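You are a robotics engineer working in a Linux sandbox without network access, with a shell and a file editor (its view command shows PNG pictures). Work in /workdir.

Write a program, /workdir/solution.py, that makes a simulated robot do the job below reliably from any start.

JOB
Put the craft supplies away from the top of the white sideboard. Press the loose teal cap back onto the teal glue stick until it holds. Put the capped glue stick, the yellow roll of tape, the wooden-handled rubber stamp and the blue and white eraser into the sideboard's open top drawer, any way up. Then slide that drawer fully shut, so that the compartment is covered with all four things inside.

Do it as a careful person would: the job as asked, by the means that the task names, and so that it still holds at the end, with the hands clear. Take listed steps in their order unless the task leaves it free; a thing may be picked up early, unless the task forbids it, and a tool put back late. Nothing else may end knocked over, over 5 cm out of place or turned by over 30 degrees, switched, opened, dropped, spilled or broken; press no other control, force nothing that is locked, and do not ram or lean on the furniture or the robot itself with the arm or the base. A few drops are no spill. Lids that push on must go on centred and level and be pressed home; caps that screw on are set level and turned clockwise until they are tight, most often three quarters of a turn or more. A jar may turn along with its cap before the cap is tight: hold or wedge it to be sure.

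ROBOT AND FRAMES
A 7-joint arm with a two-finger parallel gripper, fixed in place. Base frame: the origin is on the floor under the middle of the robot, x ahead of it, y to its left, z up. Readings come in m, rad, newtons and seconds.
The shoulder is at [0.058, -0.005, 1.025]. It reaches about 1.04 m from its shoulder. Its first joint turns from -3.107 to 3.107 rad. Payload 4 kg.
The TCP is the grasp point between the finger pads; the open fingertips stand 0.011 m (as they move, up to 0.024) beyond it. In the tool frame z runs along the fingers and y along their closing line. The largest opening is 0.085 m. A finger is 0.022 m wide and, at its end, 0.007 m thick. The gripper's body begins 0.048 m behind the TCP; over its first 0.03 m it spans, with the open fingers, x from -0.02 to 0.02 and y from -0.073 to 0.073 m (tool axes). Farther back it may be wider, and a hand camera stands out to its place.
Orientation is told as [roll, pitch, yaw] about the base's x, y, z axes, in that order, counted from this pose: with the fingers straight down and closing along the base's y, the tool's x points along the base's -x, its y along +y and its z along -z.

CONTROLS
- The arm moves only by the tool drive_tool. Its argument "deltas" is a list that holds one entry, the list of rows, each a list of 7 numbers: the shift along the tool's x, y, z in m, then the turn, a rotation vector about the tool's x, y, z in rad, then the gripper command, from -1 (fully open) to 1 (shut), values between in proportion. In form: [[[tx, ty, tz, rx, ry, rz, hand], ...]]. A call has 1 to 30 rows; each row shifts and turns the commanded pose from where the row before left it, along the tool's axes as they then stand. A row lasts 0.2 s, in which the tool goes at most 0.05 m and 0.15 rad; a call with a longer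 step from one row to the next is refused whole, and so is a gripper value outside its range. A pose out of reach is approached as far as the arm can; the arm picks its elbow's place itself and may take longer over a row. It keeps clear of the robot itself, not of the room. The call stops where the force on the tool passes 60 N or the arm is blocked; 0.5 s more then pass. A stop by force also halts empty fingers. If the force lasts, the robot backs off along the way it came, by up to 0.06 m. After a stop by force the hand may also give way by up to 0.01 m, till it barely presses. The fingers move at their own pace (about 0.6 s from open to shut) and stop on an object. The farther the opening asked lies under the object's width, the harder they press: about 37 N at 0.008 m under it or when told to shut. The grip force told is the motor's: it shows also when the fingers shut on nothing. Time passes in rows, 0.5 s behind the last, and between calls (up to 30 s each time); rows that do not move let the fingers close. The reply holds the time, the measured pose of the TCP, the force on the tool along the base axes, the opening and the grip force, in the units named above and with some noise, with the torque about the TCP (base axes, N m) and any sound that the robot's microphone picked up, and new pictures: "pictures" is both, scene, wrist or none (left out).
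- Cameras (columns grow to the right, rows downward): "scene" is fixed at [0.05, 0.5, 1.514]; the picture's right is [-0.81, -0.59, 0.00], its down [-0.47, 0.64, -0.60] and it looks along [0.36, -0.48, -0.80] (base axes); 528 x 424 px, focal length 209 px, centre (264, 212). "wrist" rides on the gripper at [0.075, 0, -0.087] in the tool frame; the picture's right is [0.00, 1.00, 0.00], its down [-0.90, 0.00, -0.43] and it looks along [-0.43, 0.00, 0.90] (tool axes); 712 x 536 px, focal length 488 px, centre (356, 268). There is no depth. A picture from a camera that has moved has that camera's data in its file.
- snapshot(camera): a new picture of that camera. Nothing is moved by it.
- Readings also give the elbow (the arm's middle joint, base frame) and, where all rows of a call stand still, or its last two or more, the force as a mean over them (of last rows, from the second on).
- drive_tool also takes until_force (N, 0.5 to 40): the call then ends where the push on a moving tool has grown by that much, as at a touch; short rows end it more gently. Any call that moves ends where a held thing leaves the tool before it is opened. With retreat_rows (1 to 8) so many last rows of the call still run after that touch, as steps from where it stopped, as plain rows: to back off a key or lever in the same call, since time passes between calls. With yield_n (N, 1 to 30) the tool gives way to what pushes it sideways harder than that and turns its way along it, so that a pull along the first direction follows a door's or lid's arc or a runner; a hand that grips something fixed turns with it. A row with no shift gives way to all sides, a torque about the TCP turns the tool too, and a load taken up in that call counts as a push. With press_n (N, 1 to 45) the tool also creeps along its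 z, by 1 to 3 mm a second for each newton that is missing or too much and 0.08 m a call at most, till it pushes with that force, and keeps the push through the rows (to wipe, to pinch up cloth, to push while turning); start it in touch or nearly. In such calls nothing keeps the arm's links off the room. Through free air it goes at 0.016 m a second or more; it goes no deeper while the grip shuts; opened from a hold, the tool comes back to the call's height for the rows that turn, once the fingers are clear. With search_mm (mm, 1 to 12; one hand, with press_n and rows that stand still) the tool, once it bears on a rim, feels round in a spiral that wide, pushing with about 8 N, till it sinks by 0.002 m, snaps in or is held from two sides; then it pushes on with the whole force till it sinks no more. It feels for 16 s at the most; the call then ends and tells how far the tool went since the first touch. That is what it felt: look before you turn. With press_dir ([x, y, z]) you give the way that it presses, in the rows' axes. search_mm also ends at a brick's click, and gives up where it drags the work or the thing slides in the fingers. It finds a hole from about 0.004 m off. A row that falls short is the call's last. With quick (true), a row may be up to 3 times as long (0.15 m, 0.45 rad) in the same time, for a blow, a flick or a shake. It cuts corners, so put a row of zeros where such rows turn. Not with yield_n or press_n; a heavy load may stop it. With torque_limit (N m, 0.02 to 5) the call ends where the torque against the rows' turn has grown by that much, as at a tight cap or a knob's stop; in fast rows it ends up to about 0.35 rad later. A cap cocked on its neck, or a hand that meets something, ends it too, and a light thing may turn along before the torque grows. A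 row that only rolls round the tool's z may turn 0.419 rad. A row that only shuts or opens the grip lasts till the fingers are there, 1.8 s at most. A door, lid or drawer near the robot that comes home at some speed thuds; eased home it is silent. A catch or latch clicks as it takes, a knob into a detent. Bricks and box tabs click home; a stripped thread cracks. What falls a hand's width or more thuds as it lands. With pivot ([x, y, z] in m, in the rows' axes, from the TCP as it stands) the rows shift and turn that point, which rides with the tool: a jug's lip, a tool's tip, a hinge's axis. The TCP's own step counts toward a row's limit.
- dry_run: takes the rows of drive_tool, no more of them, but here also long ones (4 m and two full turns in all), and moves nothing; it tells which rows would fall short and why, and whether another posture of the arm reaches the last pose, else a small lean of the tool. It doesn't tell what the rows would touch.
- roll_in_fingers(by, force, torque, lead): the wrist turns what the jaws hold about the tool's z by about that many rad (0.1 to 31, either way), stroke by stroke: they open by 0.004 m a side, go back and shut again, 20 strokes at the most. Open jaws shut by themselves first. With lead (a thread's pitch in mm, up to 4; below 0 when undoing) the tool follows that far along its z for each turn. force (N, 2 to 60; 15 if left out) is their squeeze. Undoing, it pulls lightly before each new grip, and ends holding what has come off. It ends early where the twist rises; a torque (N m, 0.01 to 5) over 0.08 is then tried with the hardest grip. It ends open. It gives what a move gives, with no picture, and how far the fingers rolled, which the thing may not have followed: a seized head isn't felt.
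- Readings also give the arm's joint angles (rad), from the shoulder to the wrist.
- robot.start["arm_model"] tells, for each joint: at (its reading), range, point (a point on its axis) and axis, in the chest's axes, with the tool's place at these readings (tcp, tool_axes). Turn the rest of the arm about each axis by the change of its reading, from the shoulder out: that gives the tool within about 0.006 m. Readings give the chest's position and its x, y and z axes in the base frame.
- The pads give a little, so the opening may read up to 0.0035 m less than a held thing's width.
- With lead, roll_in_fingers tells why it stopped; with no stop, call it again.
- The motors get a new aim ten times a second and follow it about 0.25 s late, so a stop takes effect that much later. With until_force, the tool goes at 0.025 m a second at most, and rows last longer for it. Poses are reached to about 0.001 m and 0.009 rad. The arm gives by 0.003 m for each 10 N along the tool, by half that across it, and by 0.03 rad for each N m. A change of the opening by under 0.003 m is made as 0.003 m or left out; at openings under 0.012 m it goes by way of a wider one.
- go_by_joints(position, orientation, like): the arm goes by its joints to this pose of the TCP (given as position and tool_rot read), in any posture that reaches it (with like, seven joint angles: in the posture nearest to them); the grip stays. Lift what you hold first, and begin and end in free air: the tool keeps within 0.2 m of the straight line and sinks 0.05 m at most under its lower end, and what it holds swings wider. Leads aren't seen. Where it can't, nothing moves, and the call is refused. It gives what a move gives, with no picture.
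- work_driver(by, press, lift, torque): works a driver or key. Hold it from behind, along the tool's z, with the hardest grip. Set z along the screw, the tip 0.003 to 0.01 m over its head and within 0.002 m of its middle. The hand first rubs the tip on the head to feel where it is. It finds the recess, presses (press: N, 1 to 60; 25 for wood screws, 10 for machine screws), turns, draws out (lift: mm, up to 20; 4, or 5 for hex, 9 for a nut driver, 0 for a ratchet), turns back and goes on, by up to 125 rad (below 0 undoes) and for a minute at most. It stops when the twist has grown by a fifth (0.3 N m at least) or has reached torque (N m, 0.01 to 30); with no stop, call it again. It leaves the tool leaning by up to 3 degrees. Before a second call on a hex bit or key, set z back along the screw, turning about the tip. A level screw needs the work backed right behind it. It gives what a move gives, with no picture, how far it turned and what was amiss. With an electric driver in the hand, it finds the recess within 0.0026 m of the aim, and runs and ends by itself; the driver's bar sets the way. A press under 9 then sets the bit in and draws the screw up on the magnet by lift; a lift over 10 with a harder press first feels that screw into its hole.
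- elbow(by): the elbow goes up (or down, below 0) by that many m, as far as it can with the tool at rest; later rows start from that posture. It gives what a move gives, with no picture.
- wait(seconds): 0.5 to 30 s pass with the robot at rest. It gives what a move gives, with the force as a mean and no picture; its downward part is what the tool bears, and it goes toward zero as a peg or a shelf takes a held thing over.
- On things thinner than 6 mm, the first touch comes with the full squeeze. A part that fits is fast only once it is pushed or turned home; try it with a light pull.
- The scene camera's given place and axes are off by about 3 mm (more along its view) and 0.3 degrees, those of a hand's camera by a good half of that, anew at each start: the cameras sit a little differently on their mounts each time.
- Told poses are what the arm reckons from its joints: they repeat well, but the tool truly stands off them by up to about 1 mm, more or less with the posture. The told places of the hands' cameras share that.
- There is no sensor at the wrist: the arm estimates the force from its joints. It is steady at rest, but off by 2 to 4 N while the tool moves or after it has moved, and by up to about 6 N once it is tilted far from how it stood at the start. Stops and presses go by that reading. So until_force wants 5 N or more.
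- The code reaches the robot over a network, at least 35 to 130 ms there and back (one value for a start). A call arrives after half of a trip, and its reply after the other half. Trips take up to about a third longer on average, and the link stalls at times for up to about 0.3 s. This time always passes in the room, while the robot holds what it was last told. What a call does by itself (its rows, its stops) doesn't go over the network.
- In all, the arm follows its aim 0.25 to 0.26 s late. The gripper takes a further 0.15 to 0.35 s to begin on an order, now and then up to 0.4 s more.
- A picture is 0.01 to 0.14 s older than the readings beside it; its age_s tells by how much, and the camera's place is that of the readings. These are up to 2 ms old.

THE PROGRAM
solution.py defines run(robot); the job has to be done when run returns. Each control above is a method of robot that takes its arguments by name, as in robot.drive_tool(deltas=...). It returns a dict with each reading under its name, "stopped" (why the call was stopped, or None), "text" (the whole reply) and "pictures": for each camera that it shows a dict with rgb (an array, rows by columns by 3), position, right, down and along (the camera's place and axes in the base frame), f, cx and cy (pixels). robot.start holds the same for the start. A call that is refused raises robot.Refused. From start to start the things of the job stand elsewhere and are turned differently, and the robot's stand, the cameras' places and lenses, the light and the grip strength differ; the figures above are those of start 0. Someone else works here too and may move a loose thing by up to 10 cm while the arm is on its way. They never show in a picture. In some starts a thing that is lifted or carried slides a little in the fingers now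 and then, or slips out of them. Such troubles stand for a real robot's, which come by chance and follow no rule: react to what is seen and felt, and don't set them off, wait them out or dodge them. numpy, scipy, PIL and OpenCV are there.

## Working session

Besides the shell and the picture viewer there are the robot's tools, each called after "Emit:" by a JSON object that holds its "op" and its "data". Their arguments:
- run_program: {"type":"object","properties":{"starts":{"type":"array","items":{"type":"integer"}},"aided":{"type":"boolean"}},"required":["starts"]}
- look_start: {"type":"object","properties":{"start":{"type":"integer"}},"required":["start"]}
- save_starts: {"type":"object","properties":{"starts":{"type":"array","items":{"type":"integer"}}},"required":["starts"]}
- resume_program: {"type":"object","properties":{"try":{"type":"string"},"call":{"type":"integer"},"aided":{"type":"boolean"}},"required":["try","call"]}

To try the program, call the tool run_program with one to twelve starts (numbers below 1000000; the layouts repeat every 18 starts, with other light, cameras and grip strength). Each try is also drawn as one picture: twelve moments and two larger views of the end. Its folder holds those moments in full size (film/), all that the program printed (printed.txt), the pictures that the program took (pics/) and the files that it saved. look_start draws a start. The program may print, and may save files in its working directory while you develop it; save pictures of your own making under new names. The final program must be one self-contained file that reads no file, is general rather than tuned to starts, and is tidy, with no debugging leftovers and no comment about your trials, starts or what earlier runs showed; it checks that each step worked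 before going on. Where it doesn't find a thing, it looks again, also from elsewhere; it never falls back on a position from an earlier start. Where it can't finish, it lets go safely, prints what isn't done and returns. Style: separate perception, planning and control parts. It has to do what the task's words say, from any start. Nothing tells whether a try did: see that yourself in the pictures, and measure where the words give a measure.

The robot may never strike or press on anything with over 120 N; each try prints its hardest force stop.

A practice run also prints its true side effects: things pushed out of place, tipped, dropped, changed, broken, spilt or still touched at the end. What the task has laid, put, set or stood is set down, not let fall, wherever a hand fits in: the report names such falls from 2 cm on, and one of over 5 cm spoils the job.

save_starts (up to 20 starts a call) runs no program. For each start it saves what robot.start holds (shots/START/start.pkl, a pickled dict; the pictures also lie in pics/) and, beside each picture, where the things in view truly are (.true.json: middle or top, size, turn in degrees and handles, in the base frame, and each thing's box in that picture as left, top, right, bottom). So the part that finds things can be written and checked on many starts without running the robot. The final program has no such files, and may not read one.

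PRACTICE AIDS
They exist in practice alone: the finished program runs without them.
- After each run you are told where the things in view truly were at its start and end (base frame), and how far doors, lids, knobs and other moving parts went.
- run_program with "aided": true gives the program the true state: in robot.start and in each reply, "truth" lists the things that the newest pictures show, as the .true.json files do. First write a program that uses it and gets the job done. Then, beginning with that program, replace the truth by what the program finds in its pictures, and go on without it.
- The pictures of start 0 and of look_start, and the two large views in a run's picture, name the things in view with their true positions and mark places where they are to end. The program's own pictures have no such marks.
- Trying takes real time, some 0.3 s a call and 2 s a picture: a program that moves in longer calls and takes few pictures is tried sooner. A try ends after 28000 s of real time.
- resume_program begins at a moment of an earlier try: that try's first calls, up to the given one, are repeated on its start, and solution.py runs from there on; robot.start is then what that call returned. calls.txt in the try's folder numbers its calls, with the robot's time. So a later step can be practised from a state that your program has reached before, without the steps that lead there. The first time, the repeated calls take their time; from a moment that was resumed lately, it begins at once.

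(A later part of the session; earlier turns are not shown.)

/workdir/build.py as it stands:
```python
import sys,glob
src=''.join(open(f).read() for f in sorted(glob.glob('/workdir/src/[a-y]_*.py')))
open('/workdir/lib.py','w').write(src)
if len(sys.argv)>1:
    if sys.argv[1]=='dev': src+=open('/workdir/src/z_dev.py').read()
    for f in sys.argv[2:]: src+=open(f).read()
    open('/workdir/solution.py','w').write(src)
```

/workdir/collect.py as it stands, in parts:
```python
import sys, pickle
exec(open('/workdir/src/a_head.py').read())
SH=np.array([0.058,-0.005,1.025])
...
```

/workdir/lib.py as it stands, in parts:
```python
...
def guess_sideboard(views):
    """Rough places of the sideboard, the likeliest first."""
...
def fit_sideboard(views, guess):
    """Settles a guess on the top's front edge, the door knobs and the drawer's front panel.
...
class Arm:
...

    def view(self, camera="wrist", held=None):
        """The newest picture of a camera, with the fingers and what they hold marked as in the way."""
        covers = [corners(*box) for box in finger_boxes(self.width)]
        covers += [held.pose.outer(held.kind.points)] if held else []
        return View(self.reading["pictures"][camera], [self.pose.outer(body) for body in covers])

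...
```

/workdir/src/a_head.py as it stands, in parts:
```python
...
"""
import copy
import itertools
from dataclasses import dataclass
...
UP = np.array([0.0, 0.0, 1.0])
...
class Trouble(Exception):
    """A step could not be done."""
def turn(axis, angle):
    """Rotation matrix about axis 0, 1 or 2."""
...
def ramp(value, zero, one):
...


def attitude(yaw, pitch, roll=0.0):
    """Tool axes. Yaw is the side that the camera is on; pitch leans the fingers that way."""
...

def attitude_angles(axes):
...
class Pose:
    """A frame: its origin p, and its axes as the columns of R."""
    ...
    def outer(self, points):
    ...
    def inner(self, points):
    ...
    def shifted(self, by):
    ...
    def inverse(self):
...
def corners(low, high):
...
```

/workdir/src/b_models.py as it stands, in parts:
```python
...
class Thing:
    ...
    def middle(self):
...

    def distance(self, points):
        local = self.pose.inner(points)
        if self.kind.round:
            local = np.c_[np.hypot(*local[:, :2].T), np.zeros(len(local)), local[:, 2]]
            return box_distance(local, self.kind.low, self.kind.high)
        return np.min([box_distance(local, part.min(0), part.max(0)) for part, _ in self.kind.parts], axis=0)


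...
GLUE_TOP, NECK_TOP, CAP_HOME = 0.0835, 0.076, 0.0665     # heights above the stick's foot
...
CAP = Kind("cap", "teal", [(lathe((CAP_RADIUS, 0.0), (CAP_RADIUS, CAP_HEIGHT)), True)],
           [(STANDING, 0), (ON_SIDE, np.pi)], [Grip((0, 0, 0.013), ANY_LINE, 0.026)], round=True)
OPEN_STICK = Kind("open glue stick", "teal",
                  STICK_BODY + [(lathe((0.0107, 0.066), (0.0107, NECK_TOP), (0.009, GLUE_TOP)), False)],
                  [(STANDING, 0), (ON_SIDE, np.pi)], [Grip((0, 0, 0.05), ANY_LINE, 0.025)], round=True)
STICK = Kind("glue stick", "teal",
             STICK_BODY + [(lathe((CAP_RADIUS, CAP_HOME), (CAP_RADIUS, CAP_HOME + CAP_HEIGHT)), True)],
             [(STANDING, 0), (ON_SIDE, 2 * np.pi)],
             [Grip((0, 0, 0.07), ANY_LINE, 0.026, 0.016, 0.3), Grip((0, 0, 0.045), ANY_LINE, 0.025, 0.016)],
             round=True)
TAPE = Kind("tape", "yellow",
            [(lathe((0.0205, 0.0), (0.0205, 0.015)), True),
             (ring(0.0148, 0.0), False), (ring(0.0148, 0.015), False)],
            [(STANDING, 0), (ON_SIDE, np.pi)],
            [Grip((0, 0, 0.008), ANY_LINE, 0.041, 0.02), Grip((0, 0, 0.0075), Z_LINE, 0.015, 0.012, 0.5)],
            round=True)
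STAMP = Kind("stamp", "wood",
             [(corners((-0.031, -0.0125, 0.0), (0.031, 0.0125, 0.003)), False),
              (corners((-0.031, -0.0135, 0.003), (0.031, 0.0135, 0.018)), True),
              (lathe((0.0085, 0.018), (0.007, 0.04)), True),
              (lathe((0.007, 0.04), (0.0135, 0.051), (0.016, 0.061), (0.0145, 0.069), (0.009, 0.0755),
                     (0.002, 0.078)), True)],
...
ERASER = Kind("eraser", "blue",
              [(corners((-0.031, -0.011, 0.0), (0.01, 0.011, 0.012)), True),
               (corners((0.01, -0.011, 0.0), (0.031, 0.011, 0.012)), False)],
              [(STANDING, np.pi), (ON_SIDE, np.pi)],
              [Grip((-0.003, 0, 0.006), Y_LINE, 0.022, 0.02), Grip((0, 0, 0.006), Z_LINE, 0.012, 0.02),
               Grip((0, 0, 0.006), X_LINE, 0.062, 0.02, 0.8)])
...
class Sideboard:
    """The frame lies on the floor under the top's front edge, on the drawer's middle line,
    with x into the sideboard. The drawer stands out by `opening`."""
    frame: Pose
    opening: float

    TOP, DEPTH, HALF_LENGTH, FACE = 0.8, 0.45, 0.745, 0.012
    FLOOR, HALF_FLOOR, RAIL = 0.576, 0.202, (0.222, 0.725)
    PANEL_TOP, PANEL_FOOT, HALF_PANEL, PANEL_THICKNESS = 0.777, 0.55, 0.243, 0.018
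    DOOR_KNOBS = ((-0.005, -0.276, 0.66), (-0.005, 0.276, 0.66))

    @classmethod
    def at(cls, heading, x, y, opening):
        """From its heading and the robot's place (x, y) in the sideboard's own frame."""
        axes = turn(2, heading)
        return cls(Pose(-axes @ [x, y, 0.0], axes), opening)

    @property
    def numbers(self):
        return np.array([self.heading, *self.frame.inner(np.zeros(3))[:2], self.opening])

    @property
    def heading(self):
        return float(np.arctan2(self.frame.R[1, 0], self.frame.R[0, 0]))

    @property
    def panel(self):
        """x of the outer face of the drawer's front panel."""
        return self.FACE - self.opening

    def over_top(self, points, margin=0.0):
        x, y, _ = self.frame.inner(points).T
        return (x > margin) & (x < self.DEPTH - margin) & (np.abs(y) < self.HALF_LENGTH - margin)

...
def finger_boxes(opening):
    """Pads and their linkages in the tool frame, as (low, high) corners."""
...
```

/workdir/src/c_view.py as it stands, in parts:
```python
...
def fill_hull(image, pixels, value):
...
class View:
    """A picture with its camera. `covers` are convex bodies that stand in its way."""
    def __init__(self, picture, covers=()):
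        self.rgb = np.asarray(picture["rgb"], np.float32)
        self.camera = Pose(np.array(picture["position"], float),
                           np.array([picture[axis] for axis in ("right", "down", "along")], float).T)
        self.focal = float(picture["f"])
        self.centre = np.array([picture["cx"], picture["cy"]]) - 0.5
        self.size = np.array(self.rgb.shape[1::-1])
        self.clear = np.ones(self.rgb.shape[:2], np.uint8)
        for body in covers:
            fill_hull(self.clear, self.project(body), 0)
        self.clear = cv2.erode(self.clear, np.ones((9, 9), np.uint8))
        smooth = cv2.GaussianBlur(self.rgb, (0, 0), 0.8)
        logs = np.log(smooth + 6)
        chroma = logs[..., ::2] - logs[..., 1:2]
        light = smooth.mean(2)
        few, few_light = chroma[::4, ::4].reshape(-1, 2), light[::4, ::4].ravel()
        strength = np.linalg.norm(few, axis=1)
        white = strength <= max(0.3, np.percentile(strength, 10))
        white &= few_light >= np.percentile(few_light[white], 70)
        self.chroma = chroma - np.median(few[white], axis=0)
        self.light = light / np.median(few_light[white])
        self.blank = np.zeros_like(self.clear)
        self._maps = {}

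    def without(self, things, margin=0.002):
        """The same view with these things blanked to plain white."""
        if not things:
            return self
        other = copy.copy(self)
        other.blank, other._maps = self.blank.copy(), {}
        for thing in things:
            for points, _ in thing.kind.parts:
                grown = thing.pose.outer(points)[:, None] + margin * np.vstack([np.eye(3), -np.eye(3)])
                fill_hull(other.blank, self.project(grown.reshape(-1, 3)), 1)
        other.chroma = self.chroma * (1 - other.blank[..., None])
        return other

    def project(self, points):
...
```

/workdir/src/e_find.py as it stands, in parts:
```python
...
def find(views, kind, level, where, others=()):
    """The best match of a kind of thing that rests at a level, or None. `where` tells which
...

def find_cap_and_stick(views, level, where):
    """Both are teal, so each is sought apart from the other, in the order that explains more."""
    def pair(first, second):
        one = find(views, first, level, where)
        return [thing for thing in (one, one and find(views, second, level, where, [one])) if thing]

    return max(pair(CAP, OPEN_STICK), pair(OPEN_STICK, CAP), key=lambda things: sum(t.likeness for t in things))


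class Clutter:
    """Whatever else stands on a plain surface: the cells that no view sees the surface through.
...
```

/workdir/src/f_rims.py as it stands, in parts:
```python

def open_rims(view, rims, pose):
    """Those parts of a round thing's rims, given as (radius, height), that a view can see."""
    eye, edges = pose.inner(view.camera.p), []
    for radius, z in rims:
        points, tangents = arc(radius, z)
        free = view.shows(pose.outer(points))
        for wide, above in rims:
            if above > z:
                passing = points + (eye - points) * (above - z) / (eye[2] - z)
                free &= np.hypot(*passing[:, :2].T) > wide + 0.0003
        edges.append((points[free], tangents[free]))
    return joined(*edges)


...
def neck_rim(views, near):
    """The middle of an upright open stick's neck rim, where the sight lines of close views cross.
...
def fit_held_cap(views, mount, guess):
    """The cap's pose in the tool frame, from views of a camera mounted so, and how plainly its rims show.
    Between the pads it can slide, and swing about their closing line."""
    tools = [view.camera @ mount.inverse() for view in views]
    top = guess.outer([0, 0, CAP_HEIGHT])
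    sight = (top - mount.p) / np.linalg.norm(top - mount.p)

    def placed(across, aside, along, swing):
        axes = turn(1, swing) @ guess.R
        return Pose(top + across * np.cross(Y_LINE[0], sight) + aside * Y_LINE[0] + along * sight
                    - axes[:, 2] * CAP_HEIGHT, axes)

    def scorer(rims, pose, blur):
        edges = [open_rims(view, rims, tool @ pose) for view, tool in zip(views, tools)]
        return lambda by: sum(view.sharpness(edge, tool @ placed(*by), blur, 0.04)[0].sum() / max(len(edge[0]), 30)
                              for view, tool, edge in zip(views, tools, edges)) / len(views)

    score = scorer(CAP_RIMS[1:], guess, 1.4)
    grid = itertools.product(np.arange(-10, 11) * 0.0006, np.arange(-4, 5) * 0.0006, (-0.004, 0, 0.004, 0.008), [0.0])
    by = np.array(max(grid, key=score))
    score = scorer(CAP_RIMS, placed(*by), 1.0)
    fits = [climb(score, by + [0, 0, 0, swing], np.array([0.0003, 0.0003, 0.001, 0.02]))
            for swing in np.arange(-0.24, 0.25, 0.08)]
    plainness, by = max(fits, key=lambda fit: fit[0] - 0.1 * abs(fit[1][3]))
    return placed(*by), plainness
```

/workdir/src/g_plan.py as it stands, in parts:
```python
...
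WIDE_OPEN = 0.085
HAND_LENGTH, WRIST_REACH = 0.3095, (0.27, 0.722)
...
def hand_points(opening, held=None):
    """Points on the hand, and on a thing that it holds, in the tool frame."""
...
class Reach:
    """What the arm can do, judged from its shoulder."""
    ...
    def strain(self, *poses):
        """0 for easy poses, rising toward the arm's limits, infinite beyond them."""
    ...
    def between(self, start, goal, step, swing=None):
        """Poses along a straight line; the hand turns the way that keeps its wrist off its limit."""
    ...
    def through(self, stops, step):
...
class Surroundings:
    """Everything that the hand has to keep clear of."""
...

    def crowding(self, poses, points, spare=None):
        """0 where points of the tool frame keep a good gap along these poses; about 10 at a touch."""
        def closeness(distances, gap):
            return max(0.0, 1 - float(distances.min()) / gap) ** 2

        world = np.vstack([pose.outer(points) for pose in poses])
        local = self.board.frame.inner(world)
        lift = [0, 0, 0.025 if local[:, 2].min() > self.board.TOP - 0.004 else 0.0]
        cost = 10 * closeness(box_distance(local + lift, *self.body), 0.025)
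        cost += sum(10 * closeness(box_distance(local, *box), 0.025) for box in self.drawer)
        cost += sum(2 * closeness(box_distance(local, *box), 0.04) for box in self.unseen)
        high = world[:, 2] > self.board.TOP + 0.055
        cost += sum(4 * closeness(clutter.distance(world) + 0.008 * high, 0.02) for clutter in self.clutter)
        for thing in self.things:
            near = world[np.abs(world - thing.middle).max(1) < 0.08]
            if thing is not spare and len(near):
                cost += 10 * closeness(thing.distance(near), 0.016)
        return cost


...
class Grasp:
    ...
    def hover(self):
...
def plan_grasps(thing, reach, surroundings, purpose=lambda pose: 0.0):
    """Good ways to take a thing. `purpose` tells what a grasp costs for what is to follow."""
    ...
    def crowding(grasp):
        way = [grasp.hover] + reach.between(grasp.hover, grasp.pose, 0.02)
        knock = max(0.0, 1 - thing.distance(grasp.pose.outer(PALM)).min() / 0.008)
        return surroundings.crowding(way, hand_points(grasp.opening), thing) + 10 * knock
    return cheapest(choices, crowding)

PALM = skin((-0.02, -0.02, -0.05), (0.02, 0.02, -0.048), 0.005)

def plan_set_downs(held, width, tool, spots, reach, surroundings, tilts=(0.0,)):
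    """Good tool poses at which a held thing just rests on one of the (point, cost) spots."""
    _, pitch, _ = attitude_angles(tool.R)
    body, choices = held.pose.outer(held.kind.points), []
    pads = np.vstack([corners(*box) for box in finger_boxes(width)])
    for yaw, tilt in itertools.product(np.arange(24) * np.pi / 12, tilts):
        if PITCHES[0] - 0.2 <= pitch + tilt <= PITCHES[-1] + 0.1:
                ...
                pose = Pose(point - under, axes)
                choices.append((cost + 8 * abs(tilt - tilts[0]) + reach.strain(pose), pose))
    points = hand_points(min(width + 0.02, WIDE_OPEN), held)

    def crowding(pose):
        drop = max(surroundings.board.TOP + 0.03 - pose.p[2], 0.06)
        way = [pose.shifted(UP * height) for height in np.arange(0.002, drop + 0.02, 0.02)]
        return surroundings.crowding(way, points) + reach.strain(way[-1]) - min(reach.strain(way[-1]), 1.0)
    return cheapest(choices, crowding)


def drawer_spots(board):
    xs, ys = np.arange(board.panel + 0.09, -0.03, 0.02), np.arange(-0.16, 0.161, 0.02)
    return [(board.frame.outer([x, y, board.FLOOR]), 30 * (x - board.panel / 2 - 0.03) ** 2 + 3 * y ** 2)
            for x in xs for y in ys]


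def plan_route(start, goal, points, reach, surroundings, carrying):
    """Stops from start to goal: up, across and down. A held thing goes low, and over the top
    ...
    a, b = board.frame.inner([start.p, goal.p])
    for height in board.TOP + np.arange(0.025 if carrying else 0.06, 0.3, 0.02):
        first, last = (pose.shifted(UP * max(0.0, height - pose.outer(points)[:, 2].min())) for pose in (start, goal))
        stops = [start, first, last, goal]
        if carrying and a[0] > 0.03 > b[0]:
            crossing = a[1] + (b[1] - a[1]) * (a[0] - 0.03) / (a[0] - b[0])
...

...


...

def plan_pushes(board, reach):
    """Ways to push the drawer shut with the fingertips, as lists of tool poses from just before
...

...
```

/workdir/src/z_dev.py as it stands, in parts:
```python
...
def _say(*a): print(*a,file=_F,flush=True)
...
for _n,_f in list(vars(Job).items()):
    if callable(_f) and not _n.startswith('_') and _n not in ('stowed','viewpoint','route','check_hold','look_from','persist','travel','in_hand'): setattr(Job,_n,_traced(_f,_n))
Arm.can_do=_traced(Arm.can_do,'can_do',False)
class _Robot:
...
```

```bash
cd /workdir && cat > src/h_arm.py <<'EOF'


# ======================================================================================
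# Control
# ======================================================================================

class Stopped(Trouble):
    """A move did not run to its end."""


class Arm:
    """Drives the tool through poses, and keeps track of the pose that it was last told."""
    FAST, CAREFUL, SLOW = 0.04, 0.022, 0.008    # step of one row
    AT_REST = np.diag([-1.0, 1.0, -1.0])        # the tool axes from which readings count

    def __init__(self, robot):
        self.robot, self.reading = robot, robot.start
        self.aim, self.asked = self.pose, WIDE_OPEN
        self.reach = Reach(np.add(robot.start["chest position"], robot.start["arm_model"]["point"][1]))
        self.mount = self.pose.inverse() @ self.view().camera

    @property
    def pose(self):
        turned = Rotation.from_euler("xyz", self.reading["tool_rot"]).as_matrix()
        return Pose(np.array(self.reading["position"], float), turned @ self.AT_REST)

    @property
    def width(self):
        return float(self.reading["grip_width"])

    @property
    def heard(self):
        return str(self.reading.get("heard") or "")

    def near(self, pose, distance, angle):
        miss = self.pose.inverse() @ pose
        return np.linalg.norm(miss.p) < distance and Rotation.from_matrix(miss.R).magnitude() < angle

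    def view(self, camera="wrist", held=None):
        """The newest picture of a camera, with the fingers and what they hold marked as in the way."""
        covers = [corners(*box) for box in finger_boxes(self.width)]
        covers += [held.pose.outer(held.kind.points)] if held else []
        return View(self.reading["pictures"][camera], [self.pose.outer(body) for body in covers])

    def rows(self, poses):
        hand = float(np.clip(1 - 2 * self.asked / WIDE_OPEN, -1, 1))
        steps = [before.inverse() @ after for before, after in zip([self.aim] + poses, poses)]
        return [[*step.p.tolist(), *Rotation.from_matrix(step.R).as_rotvec().tolist(), hand] for step in steps]

    def drive(self, poses, rest=0, pictures="none", **limits):
        """Goes through the poses and rests for some rows. Tells why it did not get there, if so."""
        poses = poses + [poses[-1] if poses else self.aim] * rest
        while poses:
            batch, poses = poses[:30], poses[30:]
            try:
                self.reading = self.robot.drive_tool(deltas=[self.rows(batch)],
                                                     pictures="none" if poses else pictures, **limits)
            except self.robot.Refused as refusal:
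                raise Stopped(f"a move was refused ({refusal})") from refusal
            if self.reading["stopped"] or not self.near(batch[-1], 0.02, 0.12):
                self.aim = self.pose
                return self.reading["stopped"] or "the arm fell short of a pose"
            self.aim = batch[-1]
        return None

    def go(self, *stops, step=FAST, pictures="none"):
        """Goes through free air by straight lines, and makes sure that it has arrived."""
        for _ in range(3):
            why = self.drive(self.reach.through([self.aim, *stops], step), 2, pictures)
            if why:
                raise Stopped(why)
            if self.near(stops[-1], 0.003, 0.02):
                return
            self.aim, stops = self.pose, stops[-1:]
        if not self.near(stops[-1], 0.008, 0.06):
            raise Stopped("the arm fell short of a pose")

    def swing_to(self, goal):
        """Goes to a pose high in free air, ending with the elbow up and the wrist in mid range."""
        try:
            self.reading = self.robot.go_by_joints(
                position=goal.p.tolist(), orientation=Rotation.from_matrix(goal.R @ self.AT_REST).as_euler("xyz").tolist(),
                like=[self.reach.bearing(goal.p), 0.2, 0.0, 1.6, 0.0, 0.9, 0.0])
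        except self.robot.Refused:
            return False
        self.aim = self.pose
        return self.near(goal, 0.02, 0.12)

    def raise_elbow(self):
        """Brings the elbow back on top if it has swung aside."""
        wrist = self.pose.outer([0, 0, -HAND_LENGTH]) - self.reach.shoulder
        aside = np.cross(UP, wrist) @ (self.reading["elbow"] - self.reach.shoulder) / np.hypot(*wrist[:2])
        if abs(aside) > 0.09:
            with contextlib.suppress(self.robot.Refused):
                self.reading = self.robot.elbow(by=0.25)

    def look(self, held=None):
        why = self.drive([], 1, "wrist")
        if why:
            raise Stopped(why)
        return self.view(held=held)

    def can_do(self, stops):
        """Whether the arm could go through these poses."""
        way = self.reach.through([self.aim, *stops], 0.05)
        way = way[::-max(1, int(np.ceil(len(way) / 28)))][::-1]
        try:
            return not self.robot.dry_run(deltas=[self.rows(way)]).get("would fall short")
        except self.robot.Refused:
            return False

    def set_fingers(self, opening):
        self.asked = opening
        self.drive([], 5)

    def shift(self, by):
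        """Moves slowly by a shift, close to other things."""
        return self.drive(self.reach.between(self.aim, self.aim.shifted(by), self.SLOW))

    def feel(self, by, force):
        """Moves slowly by a shift until something resists. Tells whether something did."""
        return bool(self.drive(self.reach.between(self.aim, self.aim.shifted(by), 0.005), until_force=force))

    def thread(self, legs, point):
        """Leads a point of the tool frame along (poses, gain) legs. After each leg that share of the miss
        is taken off the following ones. Tells whether nothing held the point up."""
        bias = np.zeros(3)
        for poses, gain in legs:
            if self.drive([pose.shifted(-bias) for pose in poses], 2):
                return False
            miss = self.pose.outer(point) - poses[-1].outer(point)
            if gain < 1 and miss[2] > 0.0018:
                return False
            bias += gain * miss
        return True
EOF
cat > src/i_job.py <<'EOF'


# ======================================================================================
# The job
# ======================================================================================

class Missing(Trouble):
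    """A thing is nowhere to be seen."""


class Job:
    TRIES = 8

    def __init__(self, robot):
        self.arm = Arm(robot)
        self.reach = self.arm.reach
        self.board, self.clutter = None, {}
        self.things = {}                        # where each kind was last seen or put
        self.held, self.held_width = None, 0.0  # what is in the fingers, in the tool frame
        self.placed = set()                     # the kinds that were set down in the drawer
        self.capped = self.shut = False

    # ---- Looking ---------------------------------------------------------------------

    @property
    def kinds(self):
        return ([STICK] if self.capped else [CAP, OPEN_STICK]) + [TAPE, STAMP, ERASER]

    @property
    def loose_kinds(self):
        return [kind for kind in self.kinds if not (self.held and self.held.kind is kind)]

    @property
    def surroundings(self):
        return Surroundings(self.board, list(self.clutter.values()), list(self.things.values()))

    def in_drawer(self, kind):
        return kind in self.things and self.board.level(self.things[kind]) < self.board.TOP

    def viewpoint(self, x, y, z, distance, pitch):
        target = self.board.frame.outer([x, y, z])
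        return viewpoint(target, self.board.heading, distance, pitch, self.arm.mount, self.reach)

    def look_from(self, pose):
        self.travel(pose, pictures="wrist")
        return self.arm.view(held=self.held)

    def find_sideboard(self):
        """Guesses its place from all pictures so far and checks the guess from above the drawer."""
        arm = self.arm
        views = [arm.view("scene"), arm.view()]
        for aside in (0, 0, 0.7, -0.7, 0, 1.4, -1.4, 0):
            self.board = guess_sideboard(views)[0]
            pose = lookout(self.viewpoint(-0.1, 0, 0.75, 0.5, 0.55), aside, self.reach)
            with contextlib.suppress(Stopped):
                if not arm.swing_to(pose):
                    arm.go(pose)
            views.append(arm.look())
            self.board, plainness = max((fit_sideboard(views[2:], guess) for guess in guess_sideboard(views)[:3]),
                                        key=lambda fit: fit[1])
            if plainness > 0.35:
                return views[-1]
        raise Missing("the sideboard and its open drawer were not found")

    def survey(self, shift=0.0, drawer_view=None):
        """Looks over the whole top, and finds what is on it."""
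        sides = np.array([0.15, -0.08, -0.31]) + shift
        if self.board.frame.inner(self.arm.pose.p)[1] < sides[1]:
            sides = sides[::-1]
        views = [self.look_from(self.viewpoint(0.13, y, self.board.TOP, 0.43, 0.75 - 2 * abs(shift))) for y in sides]
        if drawer_view:
            views.append(drawer_view)
            self.board = fit_sideboard(views, self.board)[0]
            self.clutter["drawer"] = Clutter.in_drawer(views, self.board)
        wanted = [kind for kind in self.loose_kinds if not self.in_drawer(kind)]
        found = find_all(views, wanted, self.board.TOP, lambda point: self.board.over_top(point, -0.02))
        self.things = {kind: thing for kind, thing in self.things.items() if self.in_drawer(kind)}
        self.things.update({thing.kind: thing for thing in found})
        self.clutter["top"] = Clutter.on_top(views, self.board, found)

    def inspect_drawer(self, shift=0.0):
        """Looks into the drawer and notes which of the supplies are in it."""
        board = self.board
        views = [self.look_from(self.viewpoint(x, y + shift, board.FLOOR, 0.46, pitch))
                 for x, y, pitch in ((-0.1, 0.07, 0.45), (-0.06, -0.07, 0.6))]
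        for view in views:
            view.cover(board.frame.outer(corners((0, -0.4, board.TOP), (0.3, 0.4, board.TOP))))
        wanted = [kind for kind in self.loose_kinds if self.in_drawer(kind) or kind not in self.things]
        found = find_all(views, wanted, board.FLOOR, board.over_drawer)
        self.things = {kind: thing for kind, thing in self.things.items() if kind not in wanted}
        self.things.update({thing.kind: thing for thing in found})

    def locate(self, *kinds):
        """The place of the first known kind. What is missing is sought on the top and in the drawer."""
        looks = [(self.survey, 0.0), (self.inspect_drawer, 0.0), (self.survey, 0.12), (self.survey, -0.1),
                 (self.inspect_drawer, 0.07), (self.inspect_drawer, -0.07)]
        if not self.board.over_top(self.arm.pose.p):
            looks[:2] = looks[1::-1]
        while not any(kind in self.things for kind in kinds):
            if not looks:
                raise Missing(f"the {kinds[0].name} was not found")
            look, shift = looks.pop(0)
            look(shift)
        return next(self.things[kind] for kind in kinds if kind in self.things)

    def refresh(self, view, wanted):
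        """Finds again in a close view what lies nearby, since things may have been moved.
        Gives the wanted kind, if the view shows it."""
        for kind in sorted(self.things, key=lambda other: other is not wanted):
            old = self.things[kind]
            if kind is wanted or np.linalg.norm(old.middle - view.camera.p) < 0.35:
                new = find([view], kind, self.board.level(old), lambda point: np.linalg.norm(point - old.middle) < 0.13,
                           [thing for thing in self.things.values() if thing is not old])
                if new and (kind is wanted or new.likeness > 0.62 and np.linalg.norm(new.middle - old.middle) > 0.01):
                    self.things[kind] = new
                elif kind is wanted:
                    del self.things[kind]
        return self.things.get(wanted)

    # ---- Moving things ---------------------------------------------------------------

    def route(self, goal):
        points = hand_points(max(self.arm.width, self.arm.asked), self.held)
        return plan_route(self.arm.aim, goal, points, self.reach, self.surroundings, bool(self.held))[1:]

    def travel(self, goal, pictures="none"):
        try:
            self.arm.go(*self.route(goal), step=Arm.CAREFUL if self.held else Arm.FAST, pictures=pictures)
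        finally:
            self.check_hold()

    def check_hold(self):
        if self.held and ("left the tool" in (self.arm.reading["stopped"] or "") or self.arm.width < 0.5 * self.held_width):
            name, self.held = self.held.kind.name, None
            raise Trouble(f"the {name} slipped out of the fingers")

    def choose_grasp(self, thing, purpose):
        for grasp in plan_grasps(thing, self.reach, self.surroundings, purpose):
            if self.arm.can_do(self.route(grasp.hover) + [grasp.pose]):
                return grasp
        del self.things[thing.kind]
        raise Trouble(f"the {thing.kind.name} is out of reach")

    def pick(self, kind, purpose=lambda pose: 0.0):
        """Takes a thing, after a close look at it. The fingers end shut on it, at its place."""
        arm, thing = self.arm, self.locate(kind)
        arm.asked = WIDE_OPEN
        arm.raise_elbow()
        grasp = self.choose_grasp(thing, purpose)
        for _ in range(4):
            before, thing = thing, self.refresh(self.look_from(grasp.hover), kind)
            if not thing:
                raise Trouble(f"the {kind.name} is not where it was")
            grasp = self.choose_grasp(thing, lambda pose: purpose(pose) + 0.3 * np.linalg.norm(pose.R - arm.aim.R))
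            if np.linalg.norm(thing.middle - before.middle) < 0.012:
                break
        arm.asked = grasp.opening
        self.travel(grasp.hover)
        del self.things[kind]
        halfway = grasp.pose.shifted(0.5 * (grasp.hover.p - grasp.pose.p))
        arm.go(halfway, step=Arm.CAREFUL)
        if arm.feel(grasp.pose.p - halfway.p, 8) and not arm.near(grasp.pose, 0.004, 0.05):
            raise Trouble(f"the fingers met something on their way to the {kind.name}")
        arm.set_fingers(0.0)
        if not -0.007 < arm.width - grasp.width < 0.004:
            raise Trouble(f"the fingers did not close on the {kind.name} as they should")
        in_hand = arm.pose.inverse() @ thing.pose
        off_middle = (arm.pose.inner(thing.middle) - grasp.pose.inner(thing.middle))[1]
        self.held, self.held_width = Thing(kind, in_hand.shifted([0, -off_middle, 0])), arm.width

    def set_down(self, spots, tilts=(0.0,), purpose=lambda pose: 0.0):
        """Lowers the held thing onto the best of the spots until it rests, and lets go."""
        arm = self.arm
        poses = plan_set_downs(self.held, self.held_width, arm.aim, spots, self.reach, self.surroundings, tilts, purpose)
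        pose = next((p for p in poses if arm.can_do(self.route(p))), None)
        if not pose:
            raise Trouble(f"there is no room to put the {self.held.kind.name} down")
        self.travel(pose.shifted(0.03 * UP))
        self.lower(pose.p[2])
        self.let_go()

    def lower(self, height):
        """Goes down until the held thing rests, which it should with the TCP at that height."""
        arm = self.arm
        for _ in range(4):
            before = arm.pose.p[2]
            arm.feel(UP * (height - 0.012 - before), 6)
            self.check_hold()
            if arm.pose.p[2] < height + 0.004 or before - arm.pose.p[2] < 0.002:
                return

    def let_go(self):
        """Opens the fingers and rises into free air."""
        arm = self.arm
        if self.held:
            self.things[self.held.kind] = Thing(self.held.kind, arm.pose @ self.held.pose)
        self.held, arm.aim = None, arm.pose
        arm.set_fingers(min(arm.width + 0.02, WIDE_OPEN))
        arm.shift(0.04 * UP)
        arm.go(arm.aim.shifted(max(self.board.TOP + 0.11 - arm.aim.p[2], 0.03) * UP))
        arm.raise_elbow()

    def stow(self, kind):
        """Sets a thing down in the drawer. One that has fallen into it is laid anew, if the hand fits in."""
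        if not self.held:
            thing = self.locate(kind)
            if self.in_drawer(kind):
                grasps = [] if kind in self.placed else plan_grasps(thing, self.reach, self.surroundings)
                self.placed.add(kind)
                if not grasps or grasps[0].crowding > 2.0:
                    return
            self.pick(kind)
        flat = np.ptp((self.arm.pose @ self.held.pose).outer(kind.points)[:, 2]) < 0.03
        self.set_down(drawer_spots(self.board, self.arm.pose.p), (0.0, -0.15, -0.3) if flat else (0.0,))
        self.placed.add(kind)

    # ---- The cap ---------------------------------------------------------------------

    def cap_stick(self):
        if self.held:
            self.set_down(top_spots(self.board, self.arm.pose.p))
        stick = self.locate(OPEN_STICK)
        self.pick(CAP, lambda pose: capping_cost(pose, stick, self.reach))
        for aside in (0.0, 0.0005, -0.0005):
            tool, rim = self.measure_fit()
            foot = self.held.pose.p
            if self.arm.thread(plan_hooking(tool, foot, rim + aside * tool[:, 1]), foot) and self.press_cap(rim):
                return
            self.check_hold()
            self.arm.shift(0.03 * UP)
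        raise Trouble("the cap did not go onto the stick")

    def measure_fit(self):
        """Measures the stick, and the cap between the pads, in two close views. Goes to just over the stick.
        Gives the tool axes that hold the cap level and the middle of the neck's rim."""
        arm = self.arm
        for _ in range(3):
            stick = self.locate(OPEN_STICK)
            tool = level_tool(self.held.pose, self.reach.bearing(stick.pose.p))
            views = []
            for pose in stick_viewpoints(stick, tool, self.held.pose, arm.pose):
                views.append((self.look_from(pose), arm.view(covered=False)))
            rim = neck_rim([view for view, _ in views], stick.pose)
            if rim is not None:
                break
            del self.things[OPEN_STICK]
        else:
            raise Trouble("the stick's neck could not be measured")
        stick.pose = Pose(np.array([*rim[:2], stick.pose.p[2]]), np.eye(3))
        cap = fit_held_cap([view for _, view in views], arm.mount, self.held.pose)
        change = self.held.pose.inverse() @ cap
        if np.hypot(*change.p[:2]) > 0.005 or abs(change.p[2]) > 0.008 or change.R[2, 2] < np.cos(0.12):
            raise Trouble("the cap has shifted in the fingers")
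        self.held.pose = cap
        tool = level_tool(cap, self.reach.bearing(rim))
        self.travel(Pose(rim + 0.024 * UP - tool @ cap.p, tool))
        return tool, rim

    def press_cap(self, rim):
        """Presses the seated cap home, harder each time. Tells whether it went; then the hand holds the stick."""
        arm = self.arm
        for force in (18, 26, 34):
            met = arm.feel(-0.022 * UP, force)
            self.check_hold()
            snapped, tool = "snap" in arm.heard, arm.pose
            home = met and abs(tool.outer(self.held.pose.p)[2] - rim[2] + NECK_TOP - CAP_HOME) < 0.002
            if snapped or home and force == 34:
                self.held, self.capped = Thing(STICK, tool.inverse() @ self.things.pop(OPEN_STICK).pose), True
                arm.shift(0.015 * UP)
                return True
            if not met:
                break
            arm.shift(0.003 * UP)
        return False

    # ---- The drawer ------------------------------------------------------------------

    def check_drawer(self):
        """Looks that all four things are in the drawer, and fetches what turns out not to be."""
        self.inspect_drawer()
        for kind in self.placed - set(self.things):
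            with contextlib.suppress(Missing):
                self.persist(self.stow, kind)

    def shut_drawer(self):
        arm, board, inward = self.arm, self.board, self.board.frame.R[:, 0]
        arm.asked = 0.0
        arm.raise_elbow()
        way = next((w for w in plan_pushes(board, self.reach) if arm.can_do(self.route(w[0]) + w[1:])), None)
        if not way:
            raise Trouble("the drawer's front is out of reach")
        self.travel(way[0])
        why = arm.drive(self.reach.through(way[:-1], Arm.SLOW))
        for force in () if why else (15, 25):
            met = arm.feel(way[-1].p - arm.aim.p + 0.02 * inward, force)
            left = (way[-1].p - arm.pose.p) @ inward
            self.shut = met and left < (0.015 if "click" in arm.heard else 0.008 if force == 25 else -np.inf)
            if self.shut:
                break
            arm.shift(-0.005 * inward)
        arm.shift(-0.05 * inward)
        if not self.shut:
            raise Trouble("the drawer did not go home")
        arm.drive(self.reach.between(arm.aim, arm.aim.shifted(0.15 * UP), Arm.CAREFUL))

    # ---- All of it -------------------------------------------------------------------

    def persist(self, step, *arguments):
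        """Does a step, and after any trouble clears the hand and does it again."""
        for tries_left in reversed(range(self.TRIES)):
            try:
                return step(*arguments)
            except Trouble as trouble:
                if isinstance(trouble, Missing) or not tries_left:
                    raise
                print(f"Trying again: {trouble}.")
                with contextlib.suppress(Trouble):
                    self.arm.raise_elbow() if self.held else self.let_go()

    def give_up(self):
        """Sets down what is held, wherever the hand is, and moves the hand clear."""
        arm, board = self.arm, self.board
        if self.held:
            with contextlib.suppress(Trouble):
                self.set_down(top_spots(board, arm.pose.p) if board.over_top(arm.pose.p) else drawer_spots(board, arm.pose.p))
        with contextlib.suppress(Trouble):
            if self.held:
                self.lower(board.FLOOR)
            self.let_go()

    def undone(self):
        steps = [] if self.capped else ["the cap is not on the glue stick"]
        steps += [f"the {kind.name} is not in the drawer" for kind in (STICK, TAPE, STAMP, ERASER) if kind not in self.placed]
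        return steps + ([] if self.shut else ["the drawer is not shut"])

    def run(self):
        try:
            self.persist(self.survey, 0.0, self.find_sideboard())
            self.persist(self.cap_stick)
            for kind in self.kinds:
                with contextlib.suppress(Missing):
                    self.persist(self.stow, kind)
            self.persist(self.check_drawer)
            self.persist(self.shut_drawer)
        except Trouble as trouble:
            print(f"Giving up: {trouble}.")
            if self.things or self.held:
                self.give_up()
        print("Not done: " + "; ".join(self.undone()) + "." if self.undone() else "All done.")


def run(robot):
    Job(robot).run()
EOF
python - <<'EOF'
def sub(p,*pairs):
    s=open(p).read()
    for a,b in pairs:
        assert a in s,(p,a)
        s=s.replace(a,b)
    open(p,'w').write(s)
sub('src/a_head.py',("import copy\n","import contextlib\nimport copy\n"))
sub('src/b_models.py',("    def over_top(self","""    def level(self, thing):
        \"\"\"Height of the surface that a thing rests on.\"\"\"
        return self.TOP if thing.middle[2] > self.TOP - 0.05 else self.FLOOR

    def over_top(self"""))
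sub('src/c_view.py',("""            fill_hull(self.clear, self.project(body), 0)
""","""            self.cover(body)
"""),("    def without(self","""    def cover(self, body):
        fill_hull(self.clear, self.project(body), 0)

    def without(self"""))
sub('src/h_arm.py',('''    def view(self, camera="wrist", held=None):
        """The newest picture of a camera, with the fingers and what they hold marked as in the way."""
        covers = [corners(*box) for box in finger_boxes(self.width)]
''','''    def view(self, camera="wrist", held=None, covered=True):
        """The newest picture of a camera, with the fingers and what they hold marked as in the way."""
        covers = [corners(*box) for box in finger_boxes(self.width)] if covered else []
'''))
sub('src/e_find.py',('''def find_cap_and_stick(views, level, where):
    """Both are teal, so each is sought apart from the other, in the order that explains more."""
    def pair(first, second):
        one = find(views, first, level, where)
        return [thing for thing in (one, one and find(views, second, level, where, [one])) if thing]

    return max(pair(CAP, OPEN_STICK), pair(OPEN_STICK, CAP), key=lambda things: sum(t.likeness for t in things))
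''','''def find_all(views, kinds, level, where):
    """Those of the kinds that rest at a level. Cap and stick are both teal, so each is sought
    apart from the other, in the order that explains more."""
    def in_order(order):
        things = []
        for kind in order:
            things += filter(None, [find(views, kind, level, where, things)])
        return things

    teal = [kind for kind in kinds if kind.colour == "teal"]
    pair = max(map(in_order, itertools.permutations(teal)), key=lambda things: sum(t.likeness for t in things))
    return pair + in_order([kind for kind in kinds if kind not in teal])
'''),('''    def distance(self, points):
        local = self.frame.inner(points)
        within''','''    @classmethod
    def on_top(cls, views, board, things):
        return cls(views, board, (0.012, -0.74, board.TOP), (0.442, 0.74, board.TOP + 0.22), things, back=0.28)

    @classmethod
    def in_drawer(cls, views, board):
        return cls(views, board, (board.panel + 0.03, -0.2, board.FLOOR), (0, 0.2, board.FLOOR + 0.07), [])

    def distance(self, points):
        local = self.frame.inner(points)
        within'''))
sub('src/f_rims.py',('''    """The cap's pose in the tool frame, from views of a camera mounted so, and how plainly its rims show.
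''','''    """The cap's pose in the tool frame, from views of a camera mounted so.
'''),('''    plainness, by = max(fits, key=lambda fit: fit[0] - 0.1 * abs(fit[1][3]))
    return placed(*by), plainness
''','''    _, by = max(fits, key=lambda fit: fit[0] - 0.1 * abs(fit[1][3]))
    return placed(*by).shifted(-RIM_DEPTH_ERROR * sight)
'''),('''def open_rims(''','''RIM_DEPTH_ERROR = 0.0024    # a cap's rims look a little small, and so put it too far away


def open_rims('''))
sub('src/g_plan.py',('''    opening: float

''','''    opening: float
    crowding: float = 0.0

'''),('''        way = [grasp.hover] + reach.between(grasp.hover, grasp.pose, 0.02)
        knock = max(0.0, 1 - thing.distance(grasp.pose.outer(PALM)).min() / 0.008)
        return surroundings.crowding(way, hand_points(grasp.opening), thing) + 10 * knock
''','''        way = surroundings.way_up(grasp.hover, 0.0) + reach.between(grasp.hover, grasp.pose, 0.02)
        knock = max(0.0, 1 - thing.distance(grasp.pose.outer(PALM)).min() / 0.008)
        grasp.crowding = surroundings.crowding(way, hand_points(grasp.opening), thing) + 10 * knock
        return grasp.crowding
'''),('''    def crowding(self, poses''','''    def way_up(self, pose, least):
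        """Poses straight above one, to over the top's level and by a least rise."""
        rise = max(self.board.TOP + 0.03 - pose.p[2], least)
        return [pose.shifted(UP * height) for height in np.arange(0.002, rise + 0.02, 0.02)]

    def crowding(self, poses'''),
('''surroundings, tilts=(0.0,)):
    """Good tool poses at which a held thing just rests on one of the (point, cost) spots."""''','''surroundings, tilts, purpose):
    """Good tool poses at which a held thing just rests on one of the (point, cost) spots,
    with the hand's pitch changed by one of the tilts, the first for choice."""'''),
("cost + 8 * abs(tilt - tilts[0]) + reach.strain(pose), pose","cost + 5 * abs(tilt - tilts[0]) + reach.strain(pose) + purpose(pose), pose"),
('''        drop = max(surroundings.board.TOP + 0.03 - pose.p[2], 0.06)
        way = [pose.shifted(UP * height) for height in np.arange(0.002, drop + 0.02, 0.02)]
''','''        way = surroundings.way_up(pose, 0.06)
'''),
('''def drawer_spots(board):
    xs, ys = np.arange(board.panel + 0.09, -0.03, 0.02), np.arange(-0.16, 0.161, 0.02)
    return [(board.frame.outer([x, y, board.FLOOR]), 30 * (x - board.panel / 2 - 0.03) ** 2 + 3 * y ** 2)
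            for x in xs for y in ys]
''','''def drawer_spots(board, near):
    """Places on the drawer's floor as (point, cost): its middle is best, then what is near a point."""
    side = np.clip(board.frame.inner(near)[1], -0.05, 0.05)
    return [(board.frame.outer([x, y, board.FLOOR]), 30 * (x - board.panel / 2 - 0.03) ** 2 + 3 * (y - side) ** 2)
            for x in np.arange(board.panel + 0.09, -0.03, 0.025) for y in np.arange(-0.15, 0.151, 0.025)]


def top_spots(board, near):
    """Places on the top as (point, cost): near a point, and not too close to the edge."""
    spots = [(x, board.frame.outer([x, y, board.TOP])) for x in np.arange(0.04, 0.25, 0.03)
             for y in np.arange(-0.36, 0.25, 0.03)]
    return [(spot, 3 * np.hypot(*(spot - near)[:2]) + ramp(x, 0.09, 0.03)) for x, spot in spots]
'''),
('''    for height in board.TOP + np.arange(0.025 if carrying else 0.06, 0.3, 0.02):
''','''    level = board.FLOOR if max(a[2], b[2]) < board.TOP - 0.02 else board.TOP
    for height in np.arange(level + (0.025 if carrying else 0.06), board.TOP + 0.3, 0.02):
'''),
("if carrying and a[0] > 0.03 > b[0]:","if carrying and (a[0] > 0.03) != (b[0] > 0.03):"),
('''def plan_pushes(''','''def lookout(pose, aside, reach):
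    """A pose like the given one, swung aside about the shoulder and drawn in to where the air is free."""
    offset = pose.p - reach.shoulder
    radius = np.clip(np.hypot(*offset[:2]), 0.33, 0.45 if aside else 0.55)
    bearing = np.clip(reach.bearing(pose.p) + aside, -1.7, 1.7)
    return Pose(reach.shoulder + turn(2, bearing) @ [radius, 0, offset[2]], turn(2, aside) @ pose.R)


def level_tool(cap, yaw):
    """Tool axes that hold a cap level, given its pose in the tool frame."""
    x, y, z = cap.R[:, 2]
    return attitude(yaw, np.arctan2(x, -z), -np.arcsin(y))


def capping_cost(grasp, stick, reach):
    """What a grasp of the standing cap costs for putting it on the stick."""
    pitch = attitude_angles(grasp.R)[1]
    there = Pose(stick.pose.p + (GLUE_TOP + 0.04) * UP, attitude(reach.bearing(stick.pose.p), pitch))
    return reach.strain(there) + 6 * (pitch - 0.35) ** 2


def stick_viewpoints(stick, tool, cap, start):
    """Tool poses to both sides of the stick with the held cap clear above it, the nearer first."""
    over = Pose(stick.pose.outer([0, 0, GLUE_TOP + 0.014]) - tool @ cap.p, tool)
    poses = [over.shifted(0.025 * np.cross(tool[:, 1], UP) + side * tool[:, 1]) for side in (0.045, -0.045)]
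    return sorted(poses, key=lambda pose: np.linalg.norm(pose.p - start.p))


def plan_hooking(tool, foot, rim):
    """Legs, as (poses, gain), that seat a cap whose mouth's middle is at `foot` in the tool frame.
    The fit is tighter than the arm is exact. So the cap comes down leaning, passes the neck's rim with
    its low lip, draws the neck against that lip, and is then levelled on the way down."""
    outward = np.cross(UP, tool[:, 1])

    def pose(lean, out, up):
        axes = Rotation.from_rotvec(0.22 * lean * tool[:, 1]).as_matrix() @ tool
        return Pose(rim + (out * outward + up * UP) / 1000 - axes @ foot, axes)

    # Steps are (share of the lean, mm outward, mm over the rim).
    legs = [([(0.3, -0.5, 22), (0.7, -0.5, 20), (1, -0.5, 18), (1, -0.5, 15), (1, -0.5, 12)], 1.0),
            ([(1, -0.5, 10), (1, -0.5, 8.5)], 0.5),
            ([(1, -0.5, 6), (1, -0.6, 4), (1, -0.7, 2.6)], 0.5),
            ([(1, -1.2, 1.6), (1, -1.8, 0.9), (1, -1.8, 0)], 0.3),
            ([(1, 0, -0.1), (1, 2, -0.3)], 0.0),
            ([(1, 2, -1.2), (0.7, 2, -2), (0.4, 2, -2.8), (0, 1.8, -3.8)], 0.0),
            ([(0, 0.8, -4.8), (0, 0, -5.8)], 0.0)]
    return [([pose(*step) for step in steps], gain) for steps, gain in legs]


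def plan_pushes('''))
sub('src/z_dev.py',("('stowed','viewpoint'","('in_drawer','undone','viewpoint'"),("Arm.can_do=","""_drive=Arm.thread
def _thread(self,legs,point):
    r=_drive(self,legs,point); _say('note thread',r,np.round((self.pose.outer(point)-legs[-1][0][-1].outer(point))*1e3,1)); return r
Arm.thread=_thread
Arm.can_do="""))
EOF
python build.py dev && python - <<'EOF'
from dev import *
R=attitude(0.7,0.4,0.02); cap=Pose(np.zeros(3),R.T)
print(attitude_angles(level_tool(cap,0.7)))
legs=plan_hooking(R,np.array([0,0,.03]),np.array([.6,.5,.876])); print([np.round(attitude_angles(l[0][-1].R),2) for l in legs])
EOF
```

```text
[0.7    0.4001 0.0184]
[array([0.69, 0.62, 0.02]), array([0.69, 0.62, 0.02]), array([0.69, 0.62, 0.02]), array([0.69, 0.62, 0.02]), array([0.69, 0.62, 0.02]), array([0.7 , 0.4 , 0.02]), array([0.7 , 0.4 , 0.02])]
```

```bash
cd /workdir && sed -i 's/return attitude(yaw, np.arctan2(x, -z), -np.arcsin(y))/return attitude(yaw, np.arcsin(x), np.arctan2(-y, -z))/' src/g_plan.py && python build.py dev && cat > ev.sh <<'EOF'
#!/bin/bash
# key events of the runs with a given number
for d in runs/$1_start*; do echo "== $d $(grep -c '  #' $d/trace.txt) calls"; grep -E "^!|TRUTH.*\], *tilt|HEARD|STOP|  dry|Error|^note|TEXT" $d/trace.txt | grep -v "until_force=6 STOP: the force on the tool changed" | grep -vE "TRUTH.*-> \[[^]]*, 0\.(5|6)[0-9]*\] tilt [0-3]$" | sed -E 's/, /,/g; s/ F\[[^]]*\] q\[[^]]*\]//; s/the force on the tool changed by as much as was asked[^A-Z]*/force /' | awk '/^!/{k=$0; sub(/^![a-z_]* /,"",k); if(k==last)next; last=k} !/^!/{last=""} {print}' | uniq | cut -c1-200; done
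EOF
```

```text
(no output)
```

Emit:
{"op": "run_program", "data": {"starts": [2,6,10,15], "aided": true}}

```text
start 2: the program ran to its end; ended at 268 s after 106 calls; force stops 0; side effects: none; picture: runs/017_start2/film.png
truly, at the start (base frame, m): glue stick middle [0.686, 0.237, 0.842], turned -101.0 degrees; washi tape roll middle [0.897, 0.041, 0.807], turned -6.0 degrees; top sideboard drawer inside top [0.58, 0.27, 0.576], turned -90.0 degrees; rubber stamp middle [0.81, -0.151, 0.839], turned 100.0 degrees; eraser middle [0.722, 0.092, 0.806], turned 46.0 degrees; top sideboard drawer middle [0.518, 0.27, 0.628], slid to 0.28 (shut 0.0, open 0.348); glue stick cap middle [0.73, 0.157, 0.812], turned 0.0 degrees
truly, at the end (base frame, m): top sideboard drawer middle [0.798, 0.27, 0.628], slid to -0.0 (shut 0.0, open 0.348); kitchen scale tare button middle [0.712, 0.392, 0.819], slid to -0.0 (shut 0.0, open 0.002); kitchen scale middle [0.798, 0.447, 0.809], turned -90.0 degrees; measuring jug middle [0.968, 0.237, 0.872], turned -60.0 degrees
truly, parts that move: top sideboard drawer slides from 0 (shut) to 348 (open) mm: 280 at the start, -0 to 280 on the way, -0 at the end; kitchen scale tare button slides from 0 (shut) to 2 (open) mm: -0 at the start, -0 to -0 on the way, -0 at the end; water mister trigger turns from 0 (shut) to 20 (open) degrees: -0 at the start, -0 to -0 on the way, -0 at the end; book press platen slides from 0 (shut) to 56 (open) mm: 0 at the start, 0 to 0 on the way, 0 at the end; Advent journal cover turns from 0 (shut) to 175 (open) degrees: -0 at the start, -0 to -0 on the way, -0 at the end; middle sideboard drawer slides from 0 (shut) to 348 (open) mm: 0 at the start, 0 to 0 on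 the way, 0 at the end; left sideboard door turns from 0 (shut) to 108 (open) degrees: 0 at the start, 0 to 0 on the way, 0 at the end
Trying again: the fingers did not close on the tape as they should.
All done.

start 6: the program ran to its end; ended at 231 s after 96 calls; force stops 0; side effects: none; picture: runs/017_start6/film.png
truly, at the start (base frame, m): glue stick middle [0.401, 0.614, 0.842], turned 151.0 degrees; top sideboard drawer inside top [0.219, 0.53, 0.576], turned -45.0 degrees; rubber stamp middle [0.581, 0.494, 0.839], turned -38.0 degrees; eraser middle [0.689, 0.291, 0.806], turned 13.0 degrees; top sideboard drawer middle [0.176, 0.487, 0.628], slid to 0.28 (shut 0.0, open 0.348)
truly, at the end (base frame, m): top sideboard drawer middle [0.374, 0.685, 0.628], slid to -0.0 (shut 0.0, open 0.348); kitchen scale tare button middle [0.254, 0.682, 0.819], slid to -0.0 (shut 0.0, open 0.002); kitchen scale middle [0.276, 0.782, 0.809], turned -45.0 degrees; measuring jug middle [0.544, 0.754, 0.872], turned -15.0 degrees; sponge middle [0.593, 0.366, 0.816]
truly, parts that move: top sideboard drawer slides from 0 (shut) to 348 (open) mm: 280 at the start, -0 to 280 on the way, -0 at the end; kitchen scale tare button slides from 0 (shut) to 2 (open) mm: -0 at the start, -0 to -0 on the way, -0 at the end; book press platen slides from 0 (shut) to 56 (open) mm: 0 at the start, 0 to 0 on the way, 0 at the end; Advent journal cover turns from 0 (shut) to 175 (open) degrees: -0 at the start, -0 to -0 on the way, -0 at the end; middle sideboard drawer slides from 0 (shut) to 348 (open) mm: 0 at the start, 0 to 0 on the way, 0 at the end; right sideboard door turns from 0 (shut) to 108 (open) degrees: 0 at the start, 0 to 0 on the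 way, 0 at the end; left sideboard door turns from 0 (shut) to 108 (open) degrees: 0 at the start, 0 to 0 on the way, 0 at the end
Trying again: the tape slipped out of the fingers.
All done.

start 10: the program ran to its end; ended at 198 s after 79 calls; force stops 0; side effects: none; picture: runs/017_start10/film.png
truly, at the start (base frame, m): glue stick middle [0.071, 0.83, 0.842], turned -101.0 degrees; washi tape roll middle [0.067, 0.664, 0.807], turned 62.0 degrees; rubber stamp middle [0.284, 0.756, 0.839], turned 107.0 degrees; eraser middle [0.243, 0.679, 0.806], turned -40.0 degrees; top sideboard drawer middle [0.13, 0.518, 0.628], slid to 0.28 (shut 0.0, open 0.348)
truly, at the end (base frame, m): top sideboard drawer middle [0.13, 0.798, 0.628], slid to -0.0 (shut 0.0, open 0.348); sponge middle [0.51, 0.728, 0.816]; tall glass middle [0.211, 0.986, 0.875], turned 90.0 degrees
truly, parts that move: top sideboard drawer slides from 0 (shut) to 348 (open) mm: 280 at the start, -0 to 280 on the way, -0 at the end; kitchen scale tare button slides from 0 (shut) to 2 (open) mm: -0 at the start, -0 to -0 on the way, -0 at the end; Advent journal cover turns from 0 (shut) to 175 (open) degrees: -0 at the start, -0 to -0 on the way, -0 at the end; middle sideboard drawer slides from 0 (shut) to 348 (open) mm: 0 at the start, 0 to 0 on the way, 0 at the end
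All done.

start 15: the program ran to its end; ended at 243 s after 88 calls; force stops 0; side effects: none; picture: runs/017_start15/film.png
truly, at the start (base frame, m): glue stick middle [0.271, -0.683, 0.842], turned -91.0 degrees; washi tape roll middle [0.334, -0.608, 0.807], turned 70.0 degrees; top sideboard drawer inside top [0.32, -0.53, 0.576], turned -180.0 degrees; rubber stamp middle [0.151, -0.741, 0.839], turned -55.0 degrees; eraser middle [0.035, -0.85, 0.806], turned -26.0 degrees; top sideboard drawer middle [0.32, -0.468, 0.628], slid to 0.28 (shut 0.0, open 0.348); sponge middle [-0.06, -0.678, 0.816]
truly, at the end (base frame, m): top sideboard drawer middle [0.32, -0.748, 0.628], slid to -0.0 (shut 0.0, open 0.348); kitchen scale tare button middle [0.413, -0.662, 0.819], slid to -0.0 (shut 0.0, open 0.002); kitchen scale middle [0.468, -0.748, 0.809], turned -180.0 degrees; measuring jug middle [0.258, -0.918, 0.872], turned -150.0 degrees; sponge middle [-0.06, -0.678, 0.816]
truly, parts that move: top sideboard drawer slides from 0 (shut) to 348 (open) mm: 280 at the start, -0 to 280 on the way, -0 at the end; kitchen scale tare button slides from 0 (shut) to 2 (open) mm: -0 at the start, -0 to -0 on the way, -0 at the end; book press crank turns from 0 (shut) to 2520 (open) degrees: 0.1 at the start, 0.1 to 0.1 on the way, 0.1 at the end; book press platen slides from 0 (shut) to 56 (open) mm: 0 at the start, 0 to 0 on the way, 0 at the end; Advent journal cover turns from 0 (shut) to 175 (open) degrees: -0 at the start, -0 to -0 on the way, -0 at the end; left sideboard door turns from 0 (shut) to 108 (open) degrees: 0 at the start, 0 to 0 on the way, 0 at the end
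All done.
```

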